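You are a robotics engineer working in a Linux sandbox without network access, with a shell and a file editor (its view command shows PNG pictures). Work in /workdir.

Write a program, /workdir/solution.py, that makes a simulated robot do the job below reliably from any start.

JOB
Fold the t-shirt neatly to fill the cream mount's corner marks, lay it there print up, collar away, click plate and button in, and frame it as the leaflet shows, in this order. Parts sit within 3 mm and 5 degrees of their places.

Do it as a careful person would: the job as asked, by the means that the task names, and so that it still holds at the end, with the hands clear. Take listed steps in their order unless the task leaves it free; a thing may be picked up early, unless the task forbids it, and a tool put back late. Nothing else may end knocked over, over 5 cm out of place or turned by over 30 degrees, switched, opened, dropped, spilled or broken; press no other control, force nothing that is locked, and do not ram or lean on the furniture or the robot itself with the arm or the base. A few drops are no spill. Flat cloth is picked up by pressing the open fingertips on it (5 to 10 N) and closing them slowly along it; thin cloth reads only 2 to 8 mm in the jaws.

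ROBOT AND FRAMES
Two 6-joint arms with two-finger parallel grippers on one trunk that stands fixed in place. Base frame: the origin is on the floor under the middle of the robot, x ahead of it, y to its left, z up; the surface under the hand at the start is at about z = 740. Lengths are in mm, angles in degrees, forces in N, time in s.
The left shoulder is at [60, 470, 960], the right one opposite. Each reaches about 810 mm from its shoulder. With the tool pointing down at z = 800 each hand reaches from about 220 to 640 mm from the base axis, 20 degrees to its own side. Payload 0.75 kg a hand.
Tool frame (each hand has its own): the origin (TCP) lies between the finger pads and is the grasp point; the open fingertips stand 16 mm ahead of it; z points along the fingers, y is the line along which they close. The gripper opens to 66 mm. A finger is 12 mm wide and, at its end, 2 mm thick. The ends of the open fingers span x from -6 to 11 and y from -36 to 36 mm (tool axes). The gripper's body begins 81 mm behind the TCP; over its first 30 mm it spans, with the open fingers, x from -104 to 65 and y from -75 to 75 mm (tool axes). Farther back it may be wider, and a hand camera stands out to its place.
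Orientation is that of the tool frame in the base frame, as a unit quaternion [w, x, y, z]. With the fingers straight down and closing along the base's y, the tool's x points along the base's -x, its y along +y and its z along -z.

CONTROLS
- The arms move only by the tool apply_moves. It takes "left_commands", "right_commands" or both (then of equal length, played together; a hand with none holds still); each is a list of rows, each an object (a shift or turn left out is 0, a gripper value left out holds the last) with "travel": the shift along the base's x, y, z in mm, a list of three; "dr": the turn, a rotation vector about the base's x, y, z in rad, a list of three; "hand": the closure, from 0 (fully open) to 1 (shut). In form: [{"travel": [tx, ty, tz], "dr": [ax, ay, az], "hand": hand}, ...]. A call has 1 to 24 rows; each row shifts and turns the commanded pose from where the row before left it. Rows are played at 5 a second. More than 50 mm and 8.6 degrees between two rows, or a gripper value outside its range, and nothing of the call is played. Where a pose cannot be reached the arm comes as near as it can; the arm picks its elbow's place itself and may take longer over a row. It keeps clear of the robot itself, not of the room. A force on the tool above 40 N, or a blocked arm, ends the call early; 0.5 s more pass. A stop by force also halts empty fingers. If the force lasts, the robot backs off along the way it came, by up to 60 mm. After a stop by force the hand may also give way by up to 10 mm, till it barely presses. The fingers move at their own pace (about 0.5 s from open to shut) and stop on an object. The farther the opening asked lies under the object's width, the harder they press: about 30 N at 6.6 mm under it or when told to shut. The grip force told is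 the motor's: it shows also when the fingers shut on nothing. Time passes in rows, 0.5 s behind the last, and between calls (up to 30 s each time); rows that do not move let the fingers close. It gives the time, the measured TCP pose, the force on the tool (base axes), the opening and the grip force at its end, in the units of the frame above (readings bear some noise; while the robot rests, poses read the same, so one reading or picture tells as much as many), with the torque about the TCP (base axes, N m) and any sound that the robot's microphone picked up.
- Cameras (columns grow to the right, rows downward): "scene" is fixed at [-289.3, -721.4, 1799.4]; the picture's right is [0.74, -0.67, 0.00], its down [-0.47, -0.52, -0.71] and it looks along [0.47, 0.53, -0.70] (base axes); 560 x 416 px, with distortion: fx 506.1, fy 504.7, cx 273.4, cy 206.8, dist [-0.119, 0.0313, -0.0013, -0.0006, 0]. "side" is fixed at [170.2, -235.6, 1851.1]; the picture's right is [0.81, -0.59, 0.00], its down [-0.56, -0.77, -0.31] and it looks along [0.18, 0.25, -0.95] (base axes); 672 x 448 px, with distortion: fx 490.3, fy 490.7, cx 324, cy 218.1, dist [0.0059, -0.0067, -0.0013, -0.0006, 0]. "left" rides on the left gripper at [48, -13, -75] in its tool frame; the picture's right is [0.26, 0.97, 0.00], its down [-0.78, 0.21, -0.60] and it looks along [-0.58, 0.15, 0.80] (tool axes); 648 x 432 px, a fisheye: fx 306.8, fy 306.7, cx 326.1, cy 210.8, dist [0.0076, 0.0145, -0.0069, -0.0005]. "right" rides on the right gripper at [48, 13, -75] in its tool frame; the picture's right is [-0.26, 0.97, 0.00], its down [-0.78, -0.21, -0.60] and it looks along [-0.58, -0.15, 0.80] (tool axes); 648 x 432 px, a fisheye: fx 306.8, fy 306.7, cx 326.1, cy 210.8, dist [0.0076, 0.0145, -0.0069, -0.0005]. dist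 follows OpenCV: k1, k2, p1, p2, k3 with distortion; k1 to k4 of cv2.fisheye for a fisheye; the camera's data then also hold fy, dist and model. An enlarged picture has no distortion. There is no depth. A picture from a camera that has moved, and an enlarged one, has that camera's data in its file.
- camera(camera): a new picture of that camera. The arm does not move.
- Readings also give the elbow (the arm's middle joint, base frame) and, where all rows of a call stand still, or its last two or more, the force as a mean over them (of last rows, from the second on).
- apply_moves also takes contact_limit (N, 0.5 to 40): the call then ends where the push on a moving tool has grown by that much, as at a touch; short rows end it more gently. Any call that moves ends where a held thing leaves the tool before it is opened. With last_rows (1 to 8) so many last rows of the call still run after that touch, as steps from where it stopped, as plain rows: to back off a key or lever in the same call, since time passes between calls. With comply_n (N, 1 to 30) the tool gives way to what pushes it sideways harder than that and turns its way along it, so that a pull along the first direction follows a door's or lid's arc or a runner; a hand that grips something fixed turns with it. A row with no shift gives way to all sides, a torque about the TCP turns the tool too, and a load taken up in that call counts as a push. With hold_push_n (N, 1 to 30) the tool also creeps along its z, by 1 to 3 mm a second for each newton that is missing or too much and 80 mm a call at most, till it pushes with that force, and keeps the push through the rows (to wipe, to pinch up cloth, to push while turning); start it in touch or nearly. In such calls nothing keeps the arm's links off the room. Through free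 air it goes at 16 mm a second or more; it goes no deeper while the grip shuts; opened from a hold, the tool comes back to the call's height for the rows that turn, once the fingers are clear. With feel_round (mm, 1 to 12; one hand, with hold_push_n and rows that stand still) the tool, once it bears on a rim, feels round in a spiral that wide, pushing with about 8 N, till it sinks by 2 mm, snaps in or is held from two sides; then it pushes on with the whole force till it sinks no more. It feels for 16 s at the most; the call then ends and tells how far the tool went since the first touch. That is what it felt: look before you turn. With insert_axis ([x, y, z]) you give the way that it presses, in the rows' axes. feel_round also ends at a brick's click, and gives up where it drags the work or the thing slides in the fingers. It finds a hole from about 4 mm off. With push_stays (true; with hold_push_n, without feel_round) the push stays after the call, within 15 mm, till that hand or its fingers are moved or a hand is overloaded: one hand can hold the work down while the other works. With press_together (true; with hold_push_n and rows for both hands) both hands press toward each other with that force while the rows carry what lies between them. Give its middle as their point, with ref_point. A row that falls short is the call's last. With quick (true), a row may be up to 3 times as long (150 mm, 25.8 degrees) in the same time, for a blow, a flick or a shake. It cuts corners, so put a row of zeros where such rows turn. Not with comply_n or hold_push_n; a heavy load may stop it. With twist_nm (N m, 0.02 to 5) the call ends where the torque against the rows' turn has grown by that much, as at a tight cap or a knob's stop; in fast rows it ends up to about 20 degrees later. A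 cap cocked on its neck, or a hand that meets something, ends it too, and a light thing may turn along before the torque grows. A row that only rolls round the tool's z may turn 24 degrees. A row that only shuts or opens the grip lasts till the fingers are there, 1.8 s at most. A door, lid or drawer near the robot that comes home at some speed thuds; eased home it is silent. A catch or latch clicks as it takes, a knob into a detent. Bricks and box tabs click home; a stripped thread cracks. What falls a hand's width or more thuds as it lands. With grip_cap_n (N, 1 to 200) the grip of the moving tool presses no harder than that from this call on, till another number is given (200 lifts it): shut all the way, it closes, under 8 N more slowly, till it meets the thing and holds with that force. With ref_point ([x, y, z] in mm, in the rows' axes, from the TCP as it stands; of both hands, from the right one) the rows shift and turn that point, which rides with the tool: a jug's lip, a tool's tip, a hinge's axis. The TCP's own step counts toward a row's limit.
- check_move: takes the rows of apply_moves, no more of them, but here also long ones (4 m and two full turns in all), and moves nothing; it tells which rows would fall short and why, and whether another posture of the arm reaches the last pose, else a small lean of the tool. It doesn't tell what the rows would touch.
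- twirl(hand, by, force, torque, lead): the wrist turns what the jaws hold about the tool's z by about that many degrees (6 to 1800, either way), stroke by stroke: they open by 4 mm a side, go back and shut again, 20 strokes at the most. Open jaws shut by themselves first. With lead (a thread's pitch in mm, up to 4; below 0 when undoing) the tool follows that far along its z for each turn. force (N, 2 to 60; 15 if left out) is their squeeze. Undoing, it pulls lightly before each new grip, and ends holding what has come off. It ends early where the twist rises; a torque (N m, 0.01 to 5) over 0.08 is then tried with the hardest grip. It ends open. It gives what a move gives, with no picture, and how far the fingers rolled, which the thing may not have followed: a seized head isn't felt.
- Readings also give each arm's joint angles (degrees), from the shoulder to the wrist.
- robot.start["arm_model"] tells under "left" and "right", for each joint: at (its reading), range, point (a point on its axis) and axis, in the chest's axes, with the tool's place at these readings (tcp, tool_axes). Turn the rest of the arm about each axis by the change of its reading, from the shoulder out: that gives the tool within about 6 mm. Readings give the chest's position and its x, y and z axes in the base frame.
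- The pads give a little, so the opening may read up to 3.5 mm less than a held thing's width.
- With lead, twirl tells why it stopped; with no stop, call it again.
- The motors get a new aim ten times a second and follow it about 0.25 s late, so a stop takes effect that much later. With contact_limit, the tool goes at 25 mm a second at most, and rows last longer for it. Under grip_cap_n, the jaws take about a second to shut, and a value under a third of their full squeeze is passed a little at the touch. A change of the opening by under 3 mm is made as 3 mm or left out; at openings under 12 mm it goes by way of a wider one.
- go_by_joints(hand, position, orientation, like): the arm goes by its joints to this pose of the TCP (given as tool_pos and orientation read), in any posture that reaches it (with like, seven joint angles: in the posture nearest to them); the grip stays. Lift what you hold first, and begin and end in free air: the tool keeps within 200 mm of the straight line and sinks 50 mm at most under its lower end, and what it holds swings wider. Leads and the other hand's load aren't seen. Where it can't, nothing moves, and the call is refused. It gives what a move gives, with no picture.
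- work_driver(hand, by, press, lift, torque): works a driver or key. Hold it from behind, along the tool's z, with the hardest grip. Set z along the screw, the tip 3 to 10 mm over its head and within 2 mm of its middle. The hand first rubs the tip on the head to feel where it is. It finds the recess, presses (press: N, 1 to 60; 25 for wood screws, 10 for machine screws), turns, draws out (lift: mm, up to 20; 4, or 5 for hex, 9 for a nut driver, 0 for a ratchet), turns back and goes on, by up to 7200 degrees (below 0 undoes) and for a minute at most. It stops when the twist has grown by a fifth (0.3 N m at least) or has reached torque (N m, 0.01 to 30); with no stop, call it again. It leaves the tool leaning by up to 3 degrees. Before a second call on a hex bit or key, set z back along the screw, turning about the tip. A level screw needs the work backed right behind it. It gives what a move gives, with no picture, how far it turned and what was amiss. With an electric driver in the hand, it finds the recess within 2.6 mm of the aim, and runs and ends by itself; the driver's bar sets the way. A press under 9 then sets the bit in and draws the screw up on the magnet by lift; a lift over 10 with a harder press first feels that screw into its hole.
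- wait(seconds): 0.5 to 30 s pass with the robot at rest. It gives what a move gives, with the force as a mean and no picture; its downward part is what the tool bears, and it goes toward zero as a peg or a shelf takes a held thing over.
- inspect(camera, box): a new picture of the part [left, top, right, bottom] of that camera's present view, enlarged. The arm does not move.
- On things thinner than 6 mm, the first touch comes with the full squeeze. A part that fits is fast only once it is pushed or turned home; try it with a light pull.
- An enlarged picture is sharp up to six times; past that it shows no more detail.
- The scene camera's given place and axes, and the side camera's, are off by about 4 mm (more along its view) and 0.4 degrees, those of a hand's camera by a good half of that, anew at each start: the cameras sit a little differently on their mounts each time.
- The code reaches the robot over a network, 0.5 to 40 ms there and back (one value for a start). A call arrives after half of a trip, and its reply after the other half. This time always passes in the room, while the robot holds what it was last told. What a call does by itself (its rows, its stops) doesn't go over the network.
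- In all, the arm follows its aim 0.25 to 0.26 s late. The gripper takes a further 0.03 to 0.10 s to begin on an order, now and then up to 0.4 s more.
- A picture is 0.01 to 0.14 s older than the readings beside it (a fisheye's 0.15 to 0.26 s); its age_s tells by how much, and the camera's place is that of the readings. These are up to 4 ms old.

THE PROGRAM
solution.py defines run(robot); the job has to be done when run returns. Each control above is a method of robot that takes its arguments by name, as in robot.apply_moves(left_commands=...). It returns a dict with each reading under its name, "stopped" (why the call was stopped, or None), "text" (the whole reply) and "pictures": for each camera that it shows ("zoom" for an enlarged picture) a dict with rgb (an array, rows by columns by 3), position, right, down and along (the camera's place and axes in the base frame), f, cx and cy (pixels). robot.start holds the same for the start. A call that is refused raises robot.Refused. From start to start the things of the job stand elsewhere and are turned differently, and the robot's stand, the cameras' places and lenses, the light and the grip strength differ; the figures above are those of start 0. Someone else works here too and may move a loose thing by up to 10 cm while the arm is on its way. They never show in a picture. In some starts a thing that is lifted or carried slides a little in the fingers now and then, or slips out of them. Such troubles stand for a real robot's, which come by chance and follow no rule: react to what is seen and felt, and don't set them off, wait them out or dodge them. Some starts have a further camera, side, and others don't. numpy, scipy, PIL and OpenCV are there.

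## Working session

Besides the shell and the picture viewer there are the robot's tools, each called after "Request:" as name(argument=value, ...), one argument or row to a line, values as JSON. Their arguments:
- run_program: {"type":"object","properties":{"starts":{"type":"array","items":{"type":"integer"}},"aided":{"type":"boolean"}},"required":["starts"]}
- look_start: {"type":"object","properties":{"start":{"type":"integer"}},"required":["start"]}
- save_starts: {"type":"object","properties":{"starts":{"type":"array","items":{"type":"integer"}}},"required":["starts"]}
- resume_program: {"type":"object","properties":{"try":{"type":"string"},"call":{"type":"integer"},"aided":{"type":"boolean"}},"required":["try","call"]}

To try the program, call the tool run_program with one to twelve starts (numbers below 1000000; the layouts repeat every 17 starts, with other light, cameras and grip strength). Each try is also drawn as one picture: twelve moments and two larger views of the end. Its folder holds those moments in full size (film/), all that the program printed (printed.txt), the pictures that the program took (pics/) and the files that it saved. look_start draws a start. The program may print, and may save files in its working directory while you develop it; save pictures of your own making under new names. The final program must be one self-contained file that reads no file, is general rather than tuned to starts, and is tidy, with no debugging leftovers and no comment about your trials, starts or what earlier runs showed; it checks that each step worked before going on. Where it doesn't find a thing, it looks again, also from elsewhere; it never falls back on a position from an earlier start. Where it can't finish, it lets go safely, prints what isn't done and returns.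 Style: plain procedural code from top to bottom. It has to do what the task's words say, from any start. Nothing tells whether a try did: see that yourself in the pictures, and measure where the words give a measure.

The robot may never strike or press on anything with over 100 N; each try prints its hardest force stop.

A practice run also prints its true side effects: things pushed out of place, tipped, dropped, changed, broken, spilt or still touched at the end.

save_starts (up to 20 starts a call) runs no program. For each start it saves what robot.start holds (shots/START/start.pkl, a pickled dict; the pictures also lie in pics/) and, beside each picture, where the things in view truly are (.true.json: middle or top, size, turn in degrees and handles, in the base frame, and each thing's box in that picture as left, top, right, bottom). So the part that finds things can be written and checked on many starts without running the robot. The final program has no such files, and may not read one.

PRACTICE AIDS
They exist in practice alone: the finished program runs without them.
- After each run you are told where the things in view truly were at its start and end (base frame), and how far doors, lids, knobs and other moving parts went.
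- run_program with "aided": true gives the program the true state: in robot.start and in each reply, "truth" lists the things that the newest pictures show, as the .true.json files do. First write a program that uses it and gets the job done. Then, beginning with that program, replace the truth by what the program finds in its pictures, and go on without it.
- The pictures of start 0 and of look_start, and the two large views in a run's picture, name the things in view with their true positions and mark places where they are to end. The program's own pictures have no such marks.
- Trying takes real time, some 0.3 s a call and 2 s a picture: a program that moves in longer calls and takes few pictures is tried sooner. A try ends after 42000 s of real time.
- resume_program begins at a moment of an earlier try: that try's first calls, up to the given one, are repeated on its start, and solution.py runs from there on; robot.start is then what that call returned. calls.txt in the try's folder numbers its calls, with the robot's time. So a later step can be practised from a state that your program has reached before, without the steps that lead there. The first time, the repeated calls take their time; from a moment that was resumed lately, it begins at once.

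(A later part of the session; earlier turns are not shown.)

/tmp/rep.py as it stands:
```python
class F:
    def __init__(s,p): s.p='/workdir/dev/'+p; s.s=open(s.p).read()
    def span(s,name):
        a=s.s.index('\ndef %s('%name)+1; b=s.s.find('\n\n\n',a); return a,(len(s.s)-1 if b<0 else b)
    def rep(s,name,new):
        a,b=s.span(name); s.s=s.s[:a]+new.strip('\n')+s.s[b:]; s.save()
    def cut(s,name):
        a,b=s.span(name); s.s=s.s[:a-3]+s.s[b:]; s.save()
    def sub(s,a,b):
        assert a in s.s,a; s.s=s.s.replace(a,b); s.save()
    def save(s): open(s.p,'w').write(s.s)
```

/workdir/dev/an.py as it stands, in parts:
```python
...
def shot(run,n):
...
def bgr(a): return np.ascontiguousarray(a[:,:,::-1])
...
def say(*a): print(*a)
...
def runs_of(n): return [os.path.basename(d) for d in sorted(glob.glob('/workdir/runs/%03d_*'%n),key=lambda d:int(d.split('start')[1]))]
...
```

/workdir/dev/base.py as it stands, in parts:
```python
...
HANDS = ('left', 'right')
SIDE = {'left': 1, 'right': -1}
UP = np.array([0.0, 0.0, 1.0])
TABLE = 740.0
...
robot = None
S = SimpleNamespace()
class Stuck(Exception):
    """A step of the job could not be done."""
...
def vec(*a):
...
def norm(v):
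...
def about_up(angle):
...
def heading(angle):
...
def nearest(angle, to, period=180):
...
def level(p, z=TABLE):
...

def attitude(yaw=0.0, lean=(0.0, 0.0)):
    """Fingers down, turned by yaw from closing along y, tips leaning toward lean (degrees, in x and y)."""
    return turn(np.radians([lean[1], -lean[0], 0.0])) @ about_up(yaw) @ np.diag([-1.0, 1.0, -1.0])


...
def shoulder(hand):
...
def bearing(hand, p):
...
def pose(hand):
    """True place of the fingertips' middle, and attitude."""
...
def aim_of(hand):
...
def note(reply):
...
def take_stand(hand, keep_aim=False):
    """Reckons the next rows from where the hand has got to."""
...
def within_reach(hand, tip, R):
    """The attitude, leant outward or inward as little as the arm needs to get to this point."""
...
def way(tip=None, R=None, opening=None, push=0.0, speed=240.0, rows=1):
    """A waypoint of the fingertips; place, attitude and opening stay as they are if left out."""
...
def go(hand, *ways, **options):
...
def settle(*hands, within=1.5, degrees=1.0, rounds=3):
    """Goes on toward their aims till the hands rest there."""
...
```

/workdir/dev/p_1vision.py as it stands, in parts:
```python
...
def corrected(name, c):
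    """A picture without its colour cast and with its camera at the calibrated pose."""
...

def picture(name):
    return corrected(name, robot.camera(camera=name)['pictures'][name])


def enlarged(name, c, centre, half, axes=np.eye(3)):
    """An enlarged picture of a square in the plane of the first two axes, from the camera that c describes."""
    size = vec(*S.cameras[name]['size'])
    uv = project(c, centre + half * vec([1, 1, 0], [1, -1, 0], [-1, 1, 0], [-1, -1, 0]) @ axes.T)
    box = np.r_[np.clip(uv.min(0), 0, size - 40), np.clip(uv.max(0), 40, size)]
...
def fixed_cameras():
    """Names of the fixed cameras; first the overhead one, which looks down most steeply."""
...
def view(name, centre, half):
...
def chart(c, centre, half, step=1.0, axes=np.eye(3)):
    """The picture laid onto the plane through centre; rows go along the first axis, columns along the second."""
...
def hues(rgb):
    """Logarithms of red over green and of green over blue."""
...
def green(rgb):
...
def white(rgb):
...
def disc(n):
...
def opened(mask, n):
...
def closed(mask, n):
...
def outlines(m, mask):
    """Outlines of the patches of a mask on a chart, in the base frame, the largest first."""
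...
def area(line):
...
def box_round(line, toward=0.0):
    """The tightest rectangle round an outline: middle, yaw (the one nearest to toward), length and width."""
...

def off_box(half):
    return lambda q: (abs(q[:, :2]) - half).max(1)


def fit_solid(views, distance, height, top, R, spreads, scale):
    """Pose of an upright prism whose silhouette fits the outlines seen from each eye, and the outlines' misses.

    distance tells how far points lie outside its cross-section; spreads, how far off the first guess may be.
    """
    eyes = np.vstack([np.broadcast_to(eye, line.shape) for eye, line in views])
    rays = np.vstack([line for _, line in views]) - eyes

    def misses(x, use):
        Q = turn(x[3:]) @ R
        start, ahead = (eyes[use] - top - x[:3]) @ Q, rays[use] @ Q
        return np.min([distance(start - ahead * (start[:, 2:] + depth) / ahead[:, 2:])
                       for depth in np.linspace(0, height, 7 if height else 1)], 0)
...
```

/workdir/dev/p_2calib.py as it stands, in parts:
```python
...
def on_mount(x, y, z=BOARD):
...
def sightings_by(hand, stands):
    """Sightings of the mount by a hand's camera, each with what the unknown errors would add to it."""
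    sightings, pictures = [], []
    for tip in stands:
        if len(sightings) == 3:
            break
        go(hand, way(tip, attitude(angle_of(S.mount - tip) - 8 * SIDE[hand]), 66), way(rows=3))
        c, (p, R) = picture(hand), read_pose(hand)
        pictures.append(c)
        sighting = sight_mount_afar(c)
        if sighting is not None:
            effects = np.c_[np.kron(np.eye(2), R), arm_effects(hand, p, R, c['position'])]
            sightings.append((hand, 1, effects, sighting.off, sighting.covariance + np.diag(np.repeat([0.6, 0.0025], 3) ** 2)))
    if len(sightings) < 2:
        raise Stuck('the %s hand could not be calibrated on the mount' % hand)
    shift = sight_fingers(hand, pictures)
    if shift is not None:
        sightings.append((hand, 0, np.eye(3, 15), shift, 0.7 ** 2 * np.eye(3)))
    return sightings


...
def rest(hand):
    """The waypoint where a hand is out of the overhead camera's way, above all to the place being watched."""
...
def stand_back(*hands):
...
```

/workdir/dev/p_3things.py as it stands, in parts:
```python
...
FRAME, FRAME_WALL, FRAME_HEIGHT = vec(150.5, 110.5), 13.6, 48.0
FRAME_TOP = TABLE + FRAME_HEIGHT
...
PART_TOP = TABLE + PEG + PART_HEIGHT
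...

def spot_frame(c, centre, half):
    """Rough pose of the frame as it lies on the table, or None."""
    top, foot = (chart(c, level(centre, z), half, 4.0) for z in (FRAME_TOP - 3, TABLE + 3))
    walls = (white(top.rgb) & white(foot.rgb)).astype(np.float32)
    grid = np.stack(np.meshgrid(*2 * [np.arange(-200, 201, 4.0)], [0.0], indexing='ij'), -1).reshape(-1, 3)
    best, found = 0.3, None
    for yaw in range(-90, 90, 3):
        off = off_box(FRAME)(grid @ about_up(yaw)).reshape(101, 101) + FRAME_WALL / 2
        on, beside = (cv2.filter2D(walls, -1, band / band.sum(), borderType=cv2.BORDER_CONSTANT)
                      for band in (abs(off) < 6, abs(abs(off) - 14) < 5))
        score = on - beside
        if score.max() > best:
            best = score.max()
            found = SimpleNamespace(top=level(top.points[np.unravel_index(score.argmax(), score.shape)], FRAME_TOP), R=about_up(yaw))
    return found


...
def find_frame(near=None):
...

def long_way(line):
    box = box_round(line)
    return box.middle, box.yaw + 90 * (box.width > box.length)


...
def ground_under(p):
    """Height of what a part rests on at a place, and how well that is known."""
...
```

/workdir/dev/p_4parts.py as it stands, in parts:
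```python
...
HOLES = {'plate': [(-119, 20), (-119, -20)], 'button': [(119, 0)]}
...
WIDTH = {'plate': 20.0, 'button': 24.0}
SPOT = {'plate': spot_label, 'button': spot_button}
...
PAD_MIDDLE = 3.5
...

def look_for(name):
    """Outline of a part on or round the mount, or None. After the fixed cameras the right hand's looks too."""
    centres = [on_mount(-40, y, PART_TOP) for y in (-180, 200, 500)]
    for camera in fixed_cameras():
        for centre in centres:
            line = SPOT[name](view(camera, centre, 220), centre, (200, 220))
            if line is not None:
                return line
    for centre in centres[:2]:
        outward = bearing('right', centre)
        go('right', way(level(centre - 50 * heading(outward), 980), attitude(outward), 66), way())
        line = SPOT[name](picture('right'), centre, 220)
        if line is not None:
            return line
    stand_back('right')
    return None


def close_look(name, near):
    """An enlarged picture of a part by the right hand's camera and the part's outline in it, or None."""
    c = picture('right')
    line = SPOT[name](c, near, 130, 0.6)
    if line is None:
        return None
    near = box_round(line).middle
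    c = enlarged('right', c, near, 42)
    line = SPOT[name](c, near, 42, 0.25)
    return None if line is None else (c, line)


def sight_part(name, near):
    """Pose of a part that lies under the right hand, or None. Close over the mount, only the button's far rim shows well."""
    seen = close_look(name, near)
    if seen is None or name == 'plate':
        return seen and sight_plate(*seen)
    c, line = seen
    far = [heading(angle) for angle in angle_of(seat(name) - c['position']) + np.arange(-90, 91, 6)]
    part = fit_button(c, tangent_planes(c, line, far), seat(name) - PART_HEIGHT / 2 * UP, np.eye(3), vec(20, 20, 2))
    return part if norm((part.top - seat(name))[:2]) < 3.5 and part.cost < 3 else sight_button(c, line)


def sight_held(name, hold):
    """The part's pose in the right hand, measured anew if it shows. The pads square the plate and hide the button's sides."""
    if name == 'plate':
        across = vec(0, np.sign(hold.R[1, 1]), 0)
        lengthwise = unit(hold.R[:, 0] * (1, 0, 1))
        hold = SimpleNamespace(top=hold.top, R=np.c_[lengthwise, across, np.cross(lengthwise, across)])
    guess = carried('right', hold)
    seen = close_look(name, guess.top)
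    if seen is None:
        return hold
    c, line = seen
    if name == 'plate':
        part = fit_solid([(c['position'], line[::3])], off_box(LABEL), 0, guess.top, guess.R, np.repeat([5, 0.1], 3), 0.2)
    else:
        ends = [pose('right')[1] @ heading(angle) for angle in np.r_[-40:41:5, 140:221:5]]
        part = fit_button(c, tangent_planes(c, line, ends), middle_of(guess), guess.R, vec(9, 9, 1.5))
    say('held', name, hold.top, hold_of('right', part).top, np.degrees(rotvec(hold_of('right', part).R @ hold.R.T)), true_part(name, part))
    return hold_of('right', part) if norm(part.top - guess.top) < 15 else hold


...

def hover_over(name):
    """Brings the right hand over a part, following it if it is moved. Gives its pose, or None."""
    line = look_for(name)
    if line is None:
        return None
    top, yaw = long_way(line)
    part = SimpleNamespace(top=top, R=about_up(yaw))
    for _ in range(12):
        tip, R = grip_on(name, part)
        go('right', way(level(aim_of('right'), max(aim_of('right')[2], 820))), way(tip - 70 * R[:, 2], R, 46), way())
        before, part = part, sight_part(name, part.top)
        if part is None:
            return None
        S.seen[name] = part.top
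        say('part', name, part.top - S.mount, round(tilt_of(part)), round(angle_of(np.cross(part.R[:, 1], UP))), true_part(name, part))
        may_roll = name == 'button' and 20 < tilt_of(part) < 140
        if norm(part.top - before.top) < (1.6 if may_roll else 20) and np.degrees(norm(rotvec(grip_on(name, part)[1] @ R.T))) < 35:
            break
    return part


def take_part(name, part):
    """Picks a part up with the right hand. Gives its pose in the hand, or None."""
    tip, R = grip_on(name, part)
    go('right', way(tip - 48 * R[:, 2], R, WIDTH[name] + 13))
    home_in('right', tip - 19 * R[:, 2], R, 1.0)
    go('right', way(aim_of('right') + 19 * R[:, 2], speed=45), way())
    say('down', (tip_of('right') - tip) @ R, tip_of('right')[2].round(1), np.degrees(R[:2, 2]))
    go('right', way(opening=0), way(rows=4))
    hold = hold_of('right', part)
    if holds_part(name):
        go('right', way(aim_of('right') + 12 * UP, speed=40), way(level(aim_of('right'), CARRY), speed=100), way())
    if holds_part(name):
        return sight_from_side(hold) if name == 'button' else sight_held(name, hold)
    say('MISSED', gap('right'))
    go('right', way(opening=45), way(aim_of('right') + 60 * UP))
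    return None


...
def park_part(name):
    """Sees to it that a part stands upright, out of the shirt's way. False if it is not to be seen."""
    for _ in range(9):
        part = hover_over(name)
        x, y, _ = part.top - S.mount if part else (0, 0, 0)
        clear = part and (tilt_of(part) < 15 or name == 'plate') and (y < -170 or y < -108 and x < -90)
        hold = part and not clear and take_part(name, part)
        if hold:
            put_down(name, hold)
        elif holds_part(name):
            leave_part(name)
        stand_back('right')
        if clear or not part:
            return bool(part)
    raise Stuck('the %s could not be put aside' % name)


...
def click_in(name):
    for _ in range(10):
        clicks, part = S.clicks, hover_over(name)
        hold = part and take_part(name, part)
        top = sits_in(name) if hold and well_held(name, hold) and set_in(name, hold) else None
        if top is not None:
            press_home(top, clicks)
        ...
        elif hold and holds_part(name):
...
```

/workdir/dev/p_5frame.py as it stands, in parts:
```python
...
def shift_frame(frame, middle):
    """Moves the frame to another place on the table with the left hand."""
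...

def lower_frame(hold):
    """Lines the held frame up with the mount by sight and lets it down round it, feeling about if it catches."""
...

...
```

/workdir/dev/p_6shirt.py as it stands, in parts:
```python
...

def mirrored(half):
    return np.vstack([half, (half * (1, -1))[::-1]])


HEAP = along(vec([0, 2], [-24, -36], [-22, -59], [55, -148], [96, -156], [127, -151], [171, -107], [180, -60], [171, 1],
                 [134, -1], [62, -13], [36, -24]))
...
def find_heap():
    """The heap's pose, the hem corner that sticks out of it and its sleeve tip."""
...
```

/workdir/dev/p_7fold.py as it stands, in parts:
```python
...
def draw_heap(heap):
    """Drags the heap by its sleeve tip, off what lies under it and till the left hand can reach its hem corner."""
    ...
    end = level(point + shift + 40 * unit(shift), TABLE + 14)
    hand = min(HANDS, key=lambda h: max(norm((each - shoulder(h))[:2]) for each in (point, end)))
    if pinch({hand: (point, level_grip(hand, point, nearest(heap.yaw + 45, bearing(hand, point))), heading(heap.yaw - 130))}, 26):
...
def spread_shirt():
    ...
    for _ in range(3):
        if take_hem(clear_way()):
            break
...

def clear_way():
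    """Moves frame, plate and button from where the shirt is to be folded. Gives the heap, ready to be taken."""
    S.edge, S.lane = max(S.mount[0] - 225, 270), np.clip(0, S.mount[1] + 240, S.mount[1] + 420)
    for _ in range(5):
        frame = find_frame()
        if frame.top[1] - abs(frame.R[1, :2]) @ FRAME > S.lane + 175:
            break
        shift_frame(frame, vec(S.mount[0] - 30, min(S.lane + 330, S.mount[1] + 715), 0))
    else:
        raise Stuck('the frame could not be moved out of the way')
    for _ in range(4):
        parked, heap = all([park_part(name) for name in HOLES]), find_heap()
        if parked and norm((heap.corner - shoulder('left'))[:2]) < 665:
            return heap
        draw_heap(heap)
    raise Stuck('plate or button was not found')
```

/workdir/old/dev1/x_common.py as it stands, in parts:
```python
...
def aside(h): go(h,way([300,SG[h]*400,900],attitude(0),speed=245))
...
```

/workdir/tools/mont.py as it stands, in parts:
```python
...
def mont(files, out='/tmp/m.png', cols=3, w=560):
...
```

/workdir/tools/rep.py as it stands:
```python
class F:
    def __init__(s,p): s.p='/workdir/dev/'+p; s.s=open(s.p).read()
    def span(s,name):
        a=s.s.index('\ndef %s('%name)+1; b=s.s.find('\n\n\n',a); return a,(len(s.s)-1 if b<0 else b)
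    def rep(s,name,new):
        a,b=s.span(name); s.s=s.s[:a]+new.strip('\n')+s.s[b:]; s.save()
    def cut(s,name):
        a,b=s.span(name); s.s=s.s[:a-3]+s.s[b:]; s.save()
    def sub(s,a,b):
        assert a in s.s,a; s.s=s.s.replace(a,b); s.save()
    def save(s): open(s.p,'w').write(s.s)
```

```bash
cd /workdir; cat > /tmp/e1.py <<'E'
exec(open('/workdir/tools/rep.py').read())
f=F('p_1vision.py')
f.rep('picture','''
def picture(name):
    """A new picture. A hand's camera lags, so its arm is given time to come to rest."""
    if name in HANDS:
        note(robot.wait(seconds=0.5))
        take_stand(name, keep_aim=True)
    return corrected(name, robot.camera(camera=name)['pictures'][name])
''')
f=F('p_2calib.py')
f.sub("- 8 * SIDE[hand]), 66), way(rows=3))","- 8 * SIDE[hand]), 66), way())")
f=F('p_3things.py')
f.sub('''def long_way(line):''','''def spot_flank(c, centre, half, step=1.0):
    """Outline of the plate's dark flank, which is up when it lies on its side, or None."""
    m = chart(c, centre, half, step)
    dark = ~green(m.rgb) & (abs(hues(m.rgb)[0]) < 0.25) & (m.rgb.max(-1) < 120)
    for line in outlines(m, opened(closed(dark, 2 / step), 5 / step)):
        if 400 < area(line) < 1600:
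            box = box_round(line)
            width, length = sorted((box.length, box.width))
            if 55 < length < 80 and 7 < width < 24 and area(line) > 0.7 * length * width:
                return line
    return None


def peg_side(c, middle, yaw):
    """The way that the brown pegs point from a plate that lies on its side."""
    def brown(side):
        spots = [chart(c, middle + about_up(yaw) @ vec(s, 10 * side, -8), (3, 4), 0.3, about_up(yaw)) for s in (-20, 20, -8, 8)]
        return np.dot([np.maximum(hues(m.rgb)[0] - 0.25, 0).mean() for m in spots], (1, 1, -1, -1))

    say('pegs', brown(1), brown(-1))
    return max((1, -1), key=brown) * heading(yaw + 90)


def long_way(line):''')
f=F('p_4parts.py')
f.rep('look_for','''
def look_for(spot):
    """Outline of a part on or round the mount, or None. After the fixed cameras the right hand's looks too."""
    centres = [on_mount(-40, y, PART_TOP) for y in (-180, 200, 500)]
    for camera in fixed_cameras():
        for centre in centres:
            line = spot(view(camera, centre, 220), centre, (200, 220))
            if line is not None:
                return line
    for centre in centres[:2]:
        outward = bearing('right', centre)
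        go('right', way(level(centre - 50 * heading(outward), 980), attitude(outward), 66), way())
        line = spot(picture('right'), centre, 220)
        if line is not None:
            return line
    stand_back('right')
    return None
''')
f.rep('close_look','''
def close_look(spot, near):
    """An enlarged picture of a part by the right hand's camera and the part's outline in it, or None."""
    c = picture('right')
    line = spot(c, near, 130, 0.6)
    if line is None:
        return None
    near = box_round(line).middle
    c = enlarged('right', c, near, 42)
    line = spot(c, near, 42, 0.25)
    return None if line is None else (c, line)
''')
f.sub("seen = close_look(name, near)","seen = close_look(SPOT[name], near)")
f.sub("seen = close_look(name, guess.top)","seen = close_look(SPOT[name], guess.top)")
f.sub("line = look_for(name)","line = look_for(SPOT[name])")
f.sub('''def hover_over(name):''','''def hover(tip, R):
    go('right', way(level(aim_of('right'), max(aim_of('right')[2], 820))), way(tip - 70 * R[:, 2], R, 46), way())


def hover_over(name):''')
f.sub("""        go('right', way(level(aim_of('right'), max(aim_of('right')[2], 820))), way(tip - 70 * R[:, 2], R, 46), way())
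        before""","""        hover(tip, R)
        before""")
f.sub('''def take_part(name, part):''','''def tip_plate_over():
    """Pushes a plate that lies on its side over onto its pegs, with one finger. False if none is seen so."""
    line = look_for(spot_flank)
    if line is None:
        return False
    middle, yaw = long_way(line)
    R = within_reach('right', middle, attitude(nearest(yaw, bearing('right', middle))))
    hover(middle, R)
    seen = close_look(spot_flank, level(middle, ground_under(middle)[0] + WIDTH['plate']))
    if seen:
        middle, yaw = long_way(seen[1])
        over = peg_side(seen[0], middle, yaw)
        beside = middle + 12 * over - PAD_MIDDLE * R[:, 0] + 22 * (over @ R[:, 1]) * R[2, 1] * UP
        go('right', way(beside + 15 * UP, opening=50))
        settle('right')
        go('right', way(beside - 10 * UP, speed=60), way(), way(beside + 22 * over, speed=25), way(aim_of('right') + 50 * UP))
    stand_back('right')
    return True


def find_part(name):
    """Brings the right hand over a part, ready to take it. Gives its pose, or None if it is not to be seen."""
    for _ in range(6):
        part = hover_over(name)
        if part:
            return part
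        stand_back('right')
        if not (name == 'plate' and tip_plate_over()) and look_for(SPOT[name]) is None:
            break
    return None


def take_part(name, part):''')
f.sub("        part = hover_over(name)\n        x, y, _","        part = find_part(name)\n        x, y, _")
f.sub("clicks, part = S.clicks, hover_over(name)","clicks, part = S.clicks, find_part(name)")
f=F('p_7fold.py')
f.rep('clear_way','''
def clear_way():
    """Moves frame, plate and button from where the shirt is to be folded. Gives the heap, ready to be taken.

    A part that does not show may lie under the heap, which is then drawn aside.
    """
    S.edge, S.lane = max(S.mount[0] - 225, 270), np.clip(0, S.mount[1] + 240, S.mount[1] + 420)
    for _ in range(4):
        frame_beyond(S.lane + 175)
        parked, heap = all([park_part(name) for name in HOLES]), find_heap()
        if parked and norm((heap.corner - shoulder('left'))[:2]) < 665:
            return heap
        if heap.sleeve[1] < S.mount[1] + 520:
            draw_heap(heap)
    raise Stuck('the shirt is out of reach' if parked else 'plate or button was not found')
''')
f.sub("""    hand = min(HANDS, key=lambda h: max(norm""","""    frame_beyond(end[1] + 25)
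    hand = min(HANDS, key=lambda h: max(norm""")
f=F('p_5frame.py')
f.sub('''def lower_frame(hold):''','''def frame_beyond(y):
    """Sees to it that the frame lies to the left of a line, as far as the table has room."""
    for _ in range(5):
        frame = find_frame()
        if frame.top[1] - abs(frame.R[1, :2]) @ FRAME > min(y, S.mount[1] + 595):
            return
        shift_frame(frame, vec(S.mount[0] - 30, min(y + 155, S.mount[1] + 715), 0))
    raise Stuck('the frame could not be moved out of the way')


def lower_frame(hold):''')
E
python3 /tmp/e1.py; for n in 46 47 48 49 50; do for d in runs/0${n}_*; do c=$(grep -c '^heap' $d/log.txt); s=${d#*start}; [ $c -gt 1 ] && echo "$n $s L$((s%17)) $(grep -E '^(heap|frame|pinch)' $d/log.txt | head -5 | sed -E 's/array//g;s/ +/ /g' | cut -c1-48 | tr '\n' '|')"; done; done; cat > /tmp/a.py <<'E'
exec(open('/workdir/dev/an.py').read())
for run in runs_of(50)+['048_start315']+runs_of(49):
    ns=sorted(int(os.path.basename(f)[:-4]) for f in glob.glob(f'/workdir/runs/{run}/shots/*.pkl')); out=[]
    for n in ns:
        c=shot(run,n)
        if getattr(S,'mount',None) is None or not abs(S.arm_error['left']).max(): continue
        t=[t for t in c['_truth'] or [] if 'plate' in t['name']]
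        if c['_name']=='left': continue
        if c['_name']=='right':
            if c['_zoom']: continue
            p=level(pose('right')[0],760); line=spot_flank(c,p,130 if pose('right')[0][2]<900 else 220,0.6 if pose('right')[0][2]<900 else 1)
        else:
            ce=c['position']+c['along']*(757-c['position'][2])/c['along'][2]; ce=level(vec(S.mount[0]-40,ce[1],0),757); line=spot_flank(c,ce,(200,220))
        side=bool(t and t[0]['tilt']>70)
        if line is not None:
            mid,yaw=long_way(line); e=norm((mid-t[0]['centre'])[:2]) if t else 999
            out.append('%d%s:%s'%(n,c['_name'][:2],('ok%d'%e if side else 'up') if e<25 else 'FALSE%s'%(mid-S.mount)[:2].round()))
            if side and c['_name']=='right' and e<25: print(peg_side(c,mid,yaw),t[0]['yaw'])
        elif side: out.append('%d%s:miss'%(n,c['_name'][:2]))
    print(run,' '.join(out)[:420])
E
python3 /tmp/a.py | sed 's/np.float..//g'
```

```text
49 327 L4 frame left [529.5 121.7 788. ] 1.9 0.0|frame left [510.3 201.1 788. ] 2.0 0.0|heap [ 415.4 -178. 745. ] 63.5 [-0.9 0.2 -5. ] [|pinch [('left', ([501.5, -43.1, 744.8]), ([-1.5,|heap [397.1 -56.4 745. ] 69.8 [-9.2 -1.6 -5. ] [|
49 328 L5 frame left [444.8 290.8 788. ] -85.1 0.0|heap [ 384.1 -106.5 745. ] 75.9 [-7. -4.2 -5. ] |pinch [('left', ([439.6, 49.1, 741. ]), ([-4. , |heap [362.6 -35.7 745. ] 76.7 [-13.3 -9.4 -5. ] |pinch [('left', ([385.1, -43.2, 742.8]), ([-0.3,|
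49 331 L8 frame left [432.6 135.1 788. ] 10.5 0.0|heap [ 389.6 -288.6 745. ] 75.6 [-1.6 1.9 -5. ] |pinch [('right', ([ 441.8, -127.3, 741. ]), ([1.|heap [345.9 -83. 745. ] 77.0 [-10.2 -2.1 -5. ] [|pinch [('left', ([362.5, -88.4, 743.7]), ([-2.7,|
49 337 L14 frame left [547.8 196.8 788. ] -91.8 0.0|heap [ 456. -167.1 745. ] 61.8 [-0.2 0. -5. ] [1|pinch [('left', ([545.4, -32. , 746.1]), ([ 0.4,|heap [432.7 -30.4 745. ] 69.7 [-7.4 -2.5 -5. ] [|pinch [('left', ([450.6, -33.5, 743.7]), ([-0.2,|
50 341 L1 heap [414.6 23.7 745. ] 63.1 [-2.8 -3.5 -5. ] [1|pinch [('left', ([499.3, 157.7, 741. ]), ([-0.8,|heap [395. 119.8 745. ] 64.0 [-7.4 -6. -5. ] [17|pinch [('left', ([477.5, 258.8, 741. ]), ([-0.4,|heap [383.3 190.7 745. ] 68.2 [-11.8 -8.7 -5. ] |
50 349 L9 heap [470.1 -38.6 745. ] 75.0 [-3.5 -2.5 -5. ] [|pinch [('left', ([526.7, 111.8, 741.3]), ([ 1.2,|heap [438.3 62.8 745. ] 69.5 [-4.8 -2.4 -5. ] [1|pinch [('left', ([504.3, 212.1, 741. ]), ([ 1.1,|heap [420.8 135.9 745. ] 73.9 [-8.9 -4.2 -5. ] [|
50 356 L16 heap [412.9 25. 745. ] 62.7 [-3.5 -3.7 -5. ] [16|pinch [('left', ([497.2, 157.6, 741. ]), ([-0.8,|heap [390.8 126.8 745. ] 61.1 [-5.1 -3.4 -5. ] [|pinch [('left', ([479.5, 260.6, 741. ]), ([-1.5,|heap [372.8 225.6 745. ] 61.2 [-9.9 -8. -5. ] [1|
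050_start340 
050_start341 38si:miss 39si:miss 40si:miss 41sc:miss 42sc:miss 43sc:miss 45ri:miss 47ri:miss 50si:miss 52ri:miss 55si:miss 57si:miss 64si:miss 65si:miss 66si:miss 67sc:miss 68sc:miss 69sc:miss 71ri:miss 73ri:miss 76si:miss 78ri:miss 81si:miss 83si:miss 90si:miss 91si:miss 92si:miss 93sc:miss 94sc:miss 95sc:miss 97ri:miss 99ri:miss 102si:miss 104ri:miss 107si:miss 109si:miss 116si:miss 117si:miss 118si:miss 119sc:miss 120sc:miss 1
050_start342 
050_start343 
050_start346 25si:FALSE[131. 546.]
050_start347 
pegs 0.015240555629134178 0.0
[-0.3  0.9  0. ] -162.0
pegs 0.021657579578459263 0.0
[-0.3  0.9  0. ] -162.0
pegs 0.012831782456487417 0.0
[-0.3  1.   0. ] -162.0
050_start349 34si:miss 35si:miss 36si:miss 37sc:miss 38sc:miss 40ri:ok6 42si:miss 44ri:miss 47si:miss 49si:miss 58si:miss 59si:miss 61ri:ok7 63si:miss 65ri:miss 68si:miss 70si:miss 77si:miss 78si:miss 79si:miss 80sc:miss 81sc:ok13 83ri:ok6 85si:miss 87ri:miss 90si:miss 92si:miss 100si:miss 101si:miss 103ri:miss 105si:miss 107ri:miss 110si:miss 112si:miss
050_start350 92sc:FALSE[ 92. 112.]
050_start351 22si:FALSE[-236.  117.] 45si:FALSE[-236.  332.] 74si:FALSE[-236.  330.] 76si:FALSE[-236.  111.]
050_start352 88si:FALSE[-234.  477.]
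050_start353 87si:FALSE[-148.  512.]
pegs 0.0 0.004796052468009293
[ 0.2 -1.  -0. ] 9.0
pegs 0.0 0.005093636977107963
[ 0.2 -1.  -0. ] 9.0
pegs 0.0 0.0063263713382184505
[ 0.2 -1.  -0. ] 9.0
050_start356 36si:miss 37si:ok4 38si:miss 39sc:miss 40sc:miss 42ri:miss 44si:miss 46ri:miss 49si:ok3 51si:ok4 58si:miss 59si:ok4 60si:miss 61sc:miss 62sc:miss 64ri:ok10 66si:miss 68ri:miss 71si:ok4 73si:miss 80si:miss 81si:ok4 82si:miss 83sc:miss 84sc:miss 86ri:ok9 88si:ok3 90ri:miss 93si:ok4 95si:miss 103si:miss 104si:ok4 105si:miss 106sc:miss 107sc:miss 109ri:ok7 111si:miss 113ri:miss 116si:ok4 118si:miss
048_start315 37si:FALSE[-126.  287.] 41ri:FALSE[-130.  286.]
049_start323 33si:FALSE[-236.  290.] 64si:FALSE[-236.  287.] 206si:FALSE[-236.  289.] 209si:FALSE[-236.  287.]
049_start324 19si:FALSE[-236.  508.] 70sc:FALSE[ 96. 107.] 79sc:FALSE[ 94. 108.]
049_start325 
049_start326 
049_start327 
049_start328 19si:FALSE[-236.  307.] 20si:FALSE[-236.  451.] 22si:FALSE[-235.  448.] 25si:FALSE[-236.  450.] 30si:FALSE[-236.  307.] 33si:FALSE[-236.  307.] 34si:FALSE[-236.  449.] 86si:FALSE[-236.  452.] 116si:FALSE[-236.  307.] 130si:FALSE[-236.  447.] 201si:FALSE[-236.  453.]
049_start331 
049_start332 
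049_start335 
049_start336 235si:FALSE[-122.  396.]
049_start337 
049_start338 
```

```bash
cd /workdir; cat > /tmp/a.py <<'E'
exec(open('/workdir/dev/an.py').read())
ims=[]
for run,ns in (('050_start341',(39,42,47)),('050_start349',(35,38,40)),('050_start356',(37,40,42))):
    for n in ns:
        c=shot(run,n); t=[t for t in c['_truth'] or [] if 'plate' in t['name']][0]
        m=chart(c,level(t['centre'],758),50,0.4); r,w=hues(m.rgb)
        im=bgr(m.rgb); dark=(~green(m.rgb) & (abs(r) < 0.25) & (m.rgb.max(-1) < 120))
        print(run,n,'dark',m.rgb.reshape(-1,3)[np.argsort(m.rgb[...,1].ravel())[1500]],'table',np.median(m.rgb.reshape(-1,3),0))
        ims+= [im, np.repeat(dark[...,None]*255,3,-1).astype(np.uint8)]
mont(ims,cols=6,w=250)
E
python3 /tmp/a.py
```

```text
050_start341 39 dark [67 63 54] table [108. 131. 106.]
050_start341 42 dark [54 56 46] table [114. 135. 103.]
050_start341 47 dark [46 41 31] table [83. 73. 58.]
050_start349 35 dark [39 48 42] table [ 85. 106.  91.]
050_start349 38 dark [54 51 45] table [ 82. 103.  90.]
050_start349 40 dark [26 23 19] table [53. 64. 53.]
050_start356 37 dark [51 54 47] table [ 88. 106.  90.]
050_start356 40 dark [50 41 15] table [80. 96. 82.]
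050_start356 42 dark [49 50 37] table [ 99. 120.  98.]
```

View /tmp/m.png

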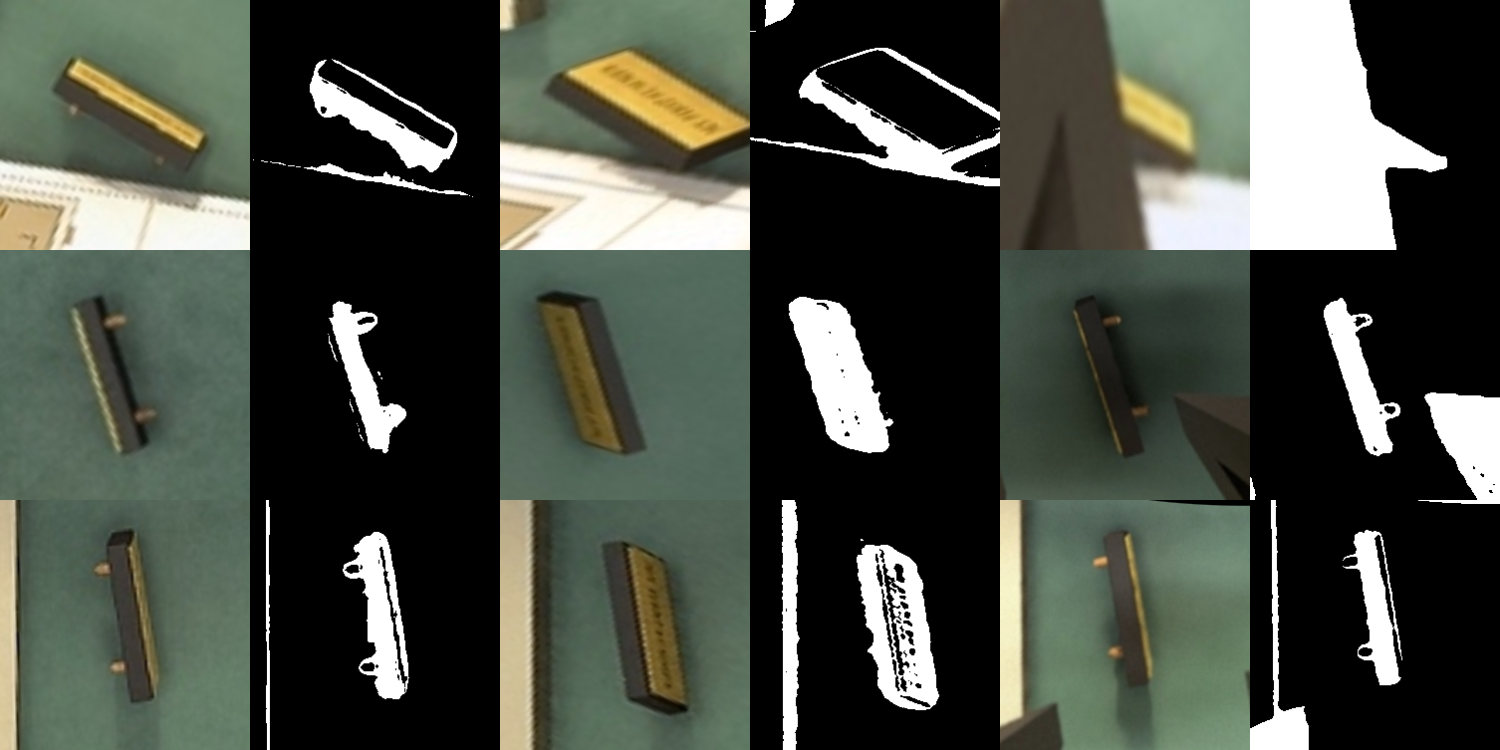

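```bash
cd /workdir; cat > /tmp/e1.py <<'E'
exec(open('/workdir/tools/rep.py').read())
f=F('p_1vision.py')
f.sub('''def off_box(half):
    return lambda q: (abs(q[:, :2]) - half).max(1)
''','''def off_box(half):
    return lambda q: (abs(q[..., :2]) - half).max(-1)


def best_match(m, mask, bands, reach, turn_step):
    """Where and how turned a pattern matches a mask best. bands gives its parts, each with what a full cover of it scores."""
    s = np.arange(-reach, reach + m.step / 2, m.step)
    grid = np.stack(np.meshgrid(s, s, [0.0], indexing='ij'), -1)[:, :, 0]
    best = SimpleNamespace(score=-np.inf)
    for yaw in range(-90, 90, turn_step):
        weights = sum(worth * band / band.sum() for worth, band in bands(grid @ about_up(yaw)))
        score = cv2.filter2D(mask.astype(np.float32), -1, weights, borderType=cv2.BORDER_REPLICATE)
        if score.max() > best.score:
            best = SimpleNamespace(score=score.max(), middle=m.points[np.unravel_index(score.argmax(), score.shape)], R=about_up(yaw))
    return best
''')
f=F('p_3things.py')
f.rep('spot_frame','''
def spot_frame(c, centre, half):
    """Rough pose of the frame as it lies on the table, or None."""
    def bands(q):
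        off = abs(off_box(FRAME)(q) + FRAME_WALL / 2)
        return (1, off < 6), (-1, abs(off - 14) < 5)

    top, foot = (chart(c, level(centre, z), half, 4.0) for z in (FRAME_TOP - 3, TABLE + 3))
    match = best_match(top, white(top.rgb) & white(foot.rgb), bands, 200, 3)
    return SimpleNamespace(top=level(match.middle, FRAME_TOP), R=match.R) if match.score > 0.3 else None
''')
f.rep('spot_flank','''
def spot_flank(c, centre, half, step=1.0):
    """Corners of the plate's dark flank, which is up when it lies on its side, or None."""
    def bands(q):
        s, d = abs(q[..., 0]), abs(q[..., 1])
        return (1, (s < 31) & (d < 4.5)), (-1, (abs(s - 42) < 4) & (d < 5)), (-0.7, (s < 31) & (abs(d - 22) < 4))

    m = chart(c, centre, half, max(step, 0.8))
    match = best_match(m, ~green(m.rgb) & (abs(hues(m.rgb)[0]) < 0.25) & (m.rgb.max(-1) < 120), bands, 48, 4)
    S.dbg = match.score
    return match.middle + mirrored(vec([-32, 5], [32, 5])) @ match.R[:, :2].T if match.score > 0.7 else None
''')
f.sub("spots = [chart(c, middle + about_up(yaw) @ vec(s, 10 * side, -8), (3, 4), 0.3, about_up(yaw)) for s in (-20, 20, -8, 8)]\n        return np.dot([np.maximum(hues(m.rgb)[0] - 0.25, 0).mean() for m in spots], (1, 1, -1, -1))",
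"spots = [chart(c, middle + about_up(yaw) @ vec(s, 10 * side, -8), 5, 0.3, about_up(yaw)) for s in (-20, 20, -7, 7)]\n        return np.dot([np.maximum(hues(m.rgb)[0] - 0.25, 0).mean() for m in spots], (1, 1, -1, -1))")
f=F('p_6shirt.py'); f.cut('mirrored')
f=F('base.py')
f.sub('''def attitude(''','''def mirrored(half):
    return np.vstack([half, (half * (1, -1))[::-1]])


def attitude(''')
f=F('p_4parts.py')
f.sub("centres = [on_mount(-40, y, PART_TOP)","centres = [on_mount(-20, y, PART_TOP)")
f.sub("line = spot(view(camera, centre, 220), centre, (200, 220))","line = spot(view(camera, centre, 220), centre, 220)")
E
python3 /tmp/e1.py; cat > /tmp/a.py <<'E'
exec(open('/workdir/dev/an.py').read())
from multiprocessing import Pool
def job(run):
    ns=sorted(int(os.path.basename(f)[:-4]) for f in glob.glob(f'/workdir/runs/{run}/shots/*.pkl')); out=[]
    for n in ns:
        if n>66: break
        c=shot(run,n)
        if getattr(S,'mount',None) is None or not abs(S.arm_error['left']).max(): continue
        t=[t for t in c['_truth'] or [] if 'plate' in t['name']]
        if c['_name']=='left': continue
        if c['_name']=='right':
            if c['_zoom']: continue
            p=level(pose('right')[0],760); line=spot_flank(c,p,130 if pose('right')[0][2]<900 else 220,0.6 if pose('right')[0][2]<900 else 1)
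        else:
            ce=c['position']+c['along']*(757-c['position'][2])/c['along'][2]; ce=level(vec(S.mount[0]-20,ce[1],0),757); line=spot_flank(c,ce,220)
        side=bool(t and t[0]['tilt']>70)
        if line is not None:
            mid,yaw=long_way(line); e=norm((mid-t[0]['centre'])[:2]) if t else 999
            out.append('%d%s:%s/%.2f'%(n,c['_name'][:2],('ok%d'%e if side else 'up') if e<25 else 'FALSE%s'%(mid-S.mount)[:2].round(),S.dbg))
            if side and c['_name']=='right' and e<25: print(peg_side(c,mid,yaw),t[0]['yaw'],yaw)
        elif side and (c['_name']=='right' or abs(ce[1]-t[0]['centre'][1])<190): out.append('%d%s:miss/%.2f'%(n,c['_name'][:2],S.dbg))
    return run+' '+' '.join(out)[:420]
with Pool(2) as p:
    for l in p.map(job,runs_of(50)+['048_start315']+runs_of(49)[:6]): print(l)
E
time python3 /tmp/a.py | sed 's/np.float..//g'
```

```text
pegs 0.008242361946031451 0.0
[-0.3  1.   0. ] -162.0 18.0
pegs 0.012662966269999743 0.0
[-0.3  1.   0. ] -162.0 17.999998092651367
pegs 0.0 0.0029475607589120045
[ 0.2 -1.  -0. ] 9.0 10.000006675720215
pegs 0.0 0.0024702379596419632
[ 0.2 -1.  -0. ] 9.0 10.000006675720215
050_start340 56ri:FALSE[ 150. -103.]/0.80
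050_start341 38si:ok0/0.94 39si:ok0/0.93 40si:miss/0.55 41sc:FALSE[-107.  117.]/0.81 42sc:ok4/0.85 43sc:FALSE[-46. 493.]/0.77 45ri:miss/0.65 47ri:miss/0.67 50si:ok1/0.93 52ri:miss/0.61 55si:ok0/0.92 57si:miss/0.63 64si:ok1/0.94 65si:ok0/0.94 66si:miss/0.54
050_start342 39ri:FALSE[-196.  191.]/0.74 58ri:FALSE[   8. -372.]/0.82
050_start343 53ri:FALSE[ -64. -137.]/0.71
050_start346 19si:FALSE[-148.  481.]/0.77 25si:FALSE[179. 458.]/0.71 30si:FALSE[-185.  551.]/0.74
050_start347 60ri:up/0.73
050_start349 19si:FALSE[ 80. 477.]/0.83 20si:FALSE[ 80. 481.]/0.90 22si:FALSE[ 80. 478.]/0.87 34si:miss/0.55 35si:ok6/0.93 36si:ok6/0.91 37sc:miss/0.28 38sc:ok16/0.99 40ri:ok8/0.97 42si:miss/0.55 44ri:miss/0.62 47si:FALSE[ 80. 478.]/0.88 49si:ok6/0.95 58si:miss/0.54 59si:ok6/0.91 61ri:ok6/0.99 63si:miss/0.54 65ri:miss/0.58
050_start350 42ri:FALSE[  79. -182.]/0.74 59ri:FALSE[ 134. -293.]/0.72
050_start351 
050_start352 64si:FALSE[-132.  221.]/0.71
050_start353 19si:FALSE[136. 509.]/0.77 20si:FALSE[137. 507.]/0.77 22si:FALSE[138. 507.]/0.78 25si:FALSE[137. 509.]/0.79 52ri:FALSE[  30. -372.]/0.84
050_start356 36si:ok4/0.96 37si:ok4/0.97 38si:miss/0.40 39sc:ok3/0.81 40sc:ok2/0.91 42ri:ok7/0.93 44si:ok4/0.97 46ri:miss/0.61 49si:ok3/0.96 51si:ok2/0.98 58si:ok4/0.98 59si:ok4/0.96 60si:miss/0.28 61sc:ok3/0.84 62sc:ok1/0.91 64ri:ok8/0.89 66si:ok3/0.98
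048_start315 37si:FALSE[-125.  282.]/0.98 41ri:FALSE[-130.  287.]/0.94 47ri:FALSE[-253. -154.]/0.73 54ri:FALSE[-255. -153.]/0.76
049_start323 57ri:FALSE[ 143. -103.]/0.82 64si:FALSE[-181.  451.]/0.74
049_start324 53si:FALSE[-113.  321.]/0.71
049_start325 35ri:FALSE[-256.  156.]/0.77
049_start326 
049_start327 19si:FALSE[-133.  568.]/0.75 20si:FALSE[189. 319.]/0.84 22si:FALSE[190. 319.]/0.82 25si:FALSE[190. 319.]/0.84 29si:FALSE[137. 582.]/0.78 30si:FALSE[137. 581.]/0.78 32si:FALSE[135. 583.]/0.75 35si:FALSE[136. 587.]/0.76 40si:FALSE[104. 653.]/0.76 41si:FALSE[102. 652.]/0.84 43si:FALSE[190. 319.]/0.85 66si:FALSE[190. 319.]/0.82
049_start328 22si:FALSE[179. 468.]/0.75 25si:FALSE[179. 468.]/0.75 34si:FALSE[178. 464.]/0.72 36sc:FALSE[ 68. 523.]/0.90 37sc:FALSE[195. 453.]/0.91 41ri:up/0.73
real	0m44.680s
user	1m24.721s
sys	0m1.310s
```

```bash
cd /workdir; cat > /tmp/e1.py <<'E'
exec(open('/workdir/tools/rep.py').read())
f=F('p_3things.py')
f.rep('spot_flank','''
def spot_flank(c, centre, half, step=1.0):
    """Corners of the plate's dark flank, which is up when it lies on its side, with label or pegs beside it; or None."""
    def bands(q):
        s, d = abs(q[..., 0]), abs(q[..., 1])
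        return (1, (s < 31) & (d < 4.5)), (-1, (abs(s - 42) < 4) & (d < 5)), (-0.7, (s < 31) & (abs(d - 22) < 4))

    m = chart(c, centre, half, max(step, 0.8))
    red, warm = hues(m.rgb)
    beside_colour = cv2.dilate((red + warm > 0.5).astype(np.uint8), disc(44 / m.step)) > 0
    match = best_match(m, ~green(m.rgb) & (abs(red) < 0.25) & (m.rgb.max(-1) < 110) & beside_colour, bands, 48, 4)
    S.dbg = match.score
    return match.middle + mirrored(vec([-32, 5], [32, 5])) @ match.R[:, :2].T if match.score > 0.78 else None
''')
f.sub("np.dot([np.maximum(hues(m.rgb)[0] - 0.25, 0).mean() for m in spots]","np.dot([hues(m.rgb)[0].mean() for m in spots]")
E
python3 /tmp/e1.py; python3 /tmp/a.py | sed 's/np.float..//g'
```

```text
pegs 0.36311806458979845 0.006687626242637634
[-0.3  1.   0. ] -162.0 18.0
pegs 0.3809833060950041 -0.008757546544075012
[-0.3  1.   0. ] -162.0 17.999998092651367
pegs 0.004310868680477142 0.25774694606661797
[ 0.2 -1.  -0. ] 9.0 10.000006675720215
pegs -0.0014798417687416077 0.2148546725511551
[ 0.2 -1.  -0. ] 9.0 9.999995231628418
050_start340 24si:FALSE[-52. 229.]/0.83 27ri:FALSE[  -6. -111.]/0.79
050_start341 24si:FALSE[111.  92.]/0.89 25si:FALSE[ 68. 309.]/0.81 28ri:FALSE[ 40. 244.]/0.79 38si:ok0/0.97 39si:ok0/0.96 40si:FALSE[ 96. 103.]/0.91 41sc:ok10/1.00 42sc:ok3/0.86 43sc:FALSE[-240.  101.]/0.80 45ri:miss/0.73 47ri:FALSE[-116.  100.]/0.89 50si:ok1/0.95 52ri:miss/0.76 55si:ok0/0.92 57si:ok0/0.93 64si:ok0/0.97 65si:ok0/0.96 66si:FALSE[96. 97.]/0.91
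050_start342 24si:FALSE[ 48. 296.]/0.83 26si:FALSE[ 51. 294.]/0.80 29si:FALSE[ 51. 294.]/0.80 35si:FALSE[ 85. 379.]/0.82 36si:up/0.97 39ri:FALSE[-201.   -2.]/0.84 48ri:FALSE[-119.  112.]/0.81
050_start343 20si:FALSE[-27. 242.]/0.82 21si:FALSE[-90. 286.]/0.86 24ri:FALSE[ 36. 240.]/0.90 33ri:FALSE[68. 13.]/0.86 40si:FALSE[-41. 324.]/0.85 45si:FALSE[-41. 324.]/0.85 47ri:FALSE[-193.  -38.]/0.97 50ri:FALSE[-248.  -53.]/0.83 53ri:FALSE[-194.  -40.]/0.95 60si:FALSE[ 67. 328.]/0.87
050_start346 20si:FALSE[ 95. 273.]/0.83 22si:FALSE[ 95. 273.]/0.83 25si:FALSE[ 95. 273.]/0.83 31si:FALSE[ 71. 302.]/0.82 35ri:FALSE[-36. 157.]/0.85 42ri:FALSE[-35. 157.]/0.91
050_start347 22si:FALSE[ 58. 197.]/0.83 24si:FALSE[ 59. 198.]/0.83 27si:FALSE[ 58. 197.]/0.83 33si:FALSE[ 20. 237.]/0.84 34si:FALSE[-51. 243.]/0.86 37ri:FALSE[-19. 195.]/0.85 46ri:FALSE[-79. 179.]/0.84 53si:FALSE[-56. 242.]/0.85 58si:FALSE[ 16. 303.]/0.85 60ri:FALSE[-183.  -60.]/0.98
050_start349 20si:FALSE[108. 293.]/0.82 21si:FALSE[124. 282.]/0.84 34si:FALSE[124. 282.]/0.84 35si:ok6/0.93 36si:FALSE[-97.  98.]/1.00 37sc:FALSE[ -5. 191.]/0.96 38sc:ok18/0.99 40ri:ok8/0.96 42si:FALSE[124. 282.]/0.84 44ri:FALSE[-195.  -12.]/0.91 47si:miss/0.36 49si:ok6/0.94 58si:miss/0.76 59si:ok6/0.90 61ri:ok6/0.99 63si:miss/0.76 65ri:FALSE[-196.  -11.]/0.91
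050_start350 21si:FALSE[ 63. 373.]/0.84 24ri:FALSE[-167.   50.]/0.99 33ri:FALSE[-166.   39.]/0.99 40si:FALSE[ 63. 373.]/0.84 45si:FALSE[ 63. 373.]/0.84 48ri:FALSE[ 87. 110.]/0.97 59ri:FALSE[ 87. -99.]/0.99
050_start351 21si:FALSE[  7. 350.]/0.83 24ri:FALSE[-58. 242.]/0.85 31ri:FALSE[-22. 259.]/0.82 39si:FALSE[-14. 348.]/0.84 44si:FALSE[-14. 348.]/0.83 47ri:FALSE[-192.   26.]/0.87 59ri:FALSE[  86. -101.]/0.99
050_start352 21si:FALSE[ -1. 433.]/0.87 24ri:FALSE[ 19. 250.]/0.82 32si:FALSE[ -1. 433.]/0.87 35ri:FALSE[220. 191.]/0.87 44ri:FALSE[192. 104.]/0.93 50si:FALSE[ -5. 433.]/0.88 55si:FALSE[ 12. 428.]/0.87 64si:FALSE[-53. 300.]/0.79
050_start353 31si:FALSE[ 62. 266.]/0.84 32si:FALSE[ 69. 376.]/0.83 35ri:FALSE[-189.   78.]/0.92 43ri:FALSE[-185.   79.]/0.96 50si:FALSE[ 69. 376.]/0.83 55si:FALSE[ 69. 376.]/0.83 58ri:FALSE[-53. 239.]/0.79
050_start356 22si:FALSE[ 42. 258.]/0.82 23si:FALSE[ 40. 408.]/0.83 26ri:FALSE[-62. 251.]/0.83 36si:ok3/0.95 37si:ok3/0.96 38si:miss/0.42 39sc:FALSE[125. 114.]/0.87 40sc:ok1/0.89 42ri:ok7/0.92 44si:ok4/0.97 46ri:FALSE[-132. -216.]/0.92 49si:ok2/0.93 51si:ok2/0.98 58si:ok3/0.98 59si:ok3/0.96 60si:miss/0.26 61sc:FALSE[126. 113.]/0.87 62sc:ok2/0.90 64ri:ok9/0.87 66si:ok3/0.98
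048_start315 21si:FALSE[102. 113.]/1.00 26ri:FALSE[-16. 276.]/0.90 36si:FALSE[101. 114.]/1.00 41ri:FALSE[-130.  290.]/0.93 43si:FALSE[101. 114.]/1.00 47ri:FALSE[-197.  -13.]/0.90 50si:FALSE[101. 114.]/1.00 54ri:FALSE[-198.  -12.]/0.91
049_start323 26si:FALSE[-97. 100.]/0.92 27si:FALSE[ 77. 230.]/0.84 29ri:FALSE[-112.  -20.]/0.98 32si:FALSE[ 17. 293.]/0.84 35ri:FALSE[-85. 262.]/0.79 46ri:FALSE[  88. -105.]/0.97 55si:FALSE[ 17. 293.]/0.84 64si:FALSE[-66. 258.]/0.83
049_start324 21si:FALSE[-10. 430.]/0.94 24ri:FALSE[ 47. 255.]/0.84 32ri:FALSE[ 80. 178.]/0.97 39si:FALSE[-10. 430.]/0.94 44si:FALSE[-10. 430.]/0.94 46ri:FALSE[-97. -40.]/0.81 53si:FALSE[-37. 265.]/0.84
049_start325 20si:FALSE[ 93. 115.]/0.84 35ri:FALSE[-200.   -0.]/0.83 44ri:FALSE[-184.  167.]/0.82
049_start326 20si:FALSE[-53.  83.]/0.88 21si:FALSE[ 45. 292.]/0.85 24ri:FALSE[ 41. 242.]/0.91 33ri:FALSE[-95. 237.]/0.85 41si:FALSE[ 45. 292.]/0.85 46si:FALSE[ 45. 292.]/0.85 48ri:FALSE[-121.  -99.]/0.88 53si:FALSE[106.  92.]/0.83 55si:FALSE[ 36. 236.]/0.87 66si:FALSE[-186.   66.]/0.88
049_start327 30si:FALSE[-78. 249.]/0.82 32si:FALSE[ -9. 225.]/0.82 35si:FALSE[-79. 252.]/0.82 41si:FALSE[-39. 291.]/0.83 42si:FALSE[ -5. 265.]/0.82 45ri:FALSE[-74. 280.]/0.85 52ri:FALSE[-49. 234.]/0.83 60si:FALSE[ -5. 265.]/0.83 65si:FALSE[ -5. 265.]/0.82
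049_start328 20si:FALSE[-42. 196.]/0.83 22si:FALSE[-42. 199.]/0.83 25si:FALSE[-42. 199.]/0.83 31si:FALSE[ 81. 200.]/0.90 32si:FALSE[101. 109.]/0.91 35sc:up/0.91 36sc:FALSE[ -6. 349.]/0.82 37sc:FALSE[ 62. 209.]/0.80 41ri:FALSE[-48. 339.]/0.97 44si:FALSE[101. 109.]/0.91 46ri:FALSE[ -89. -101.]/0.93 49ri:FALSE[-156.   51.]/0.95 63ri:FALSE[  86. -104.]/0.98
```

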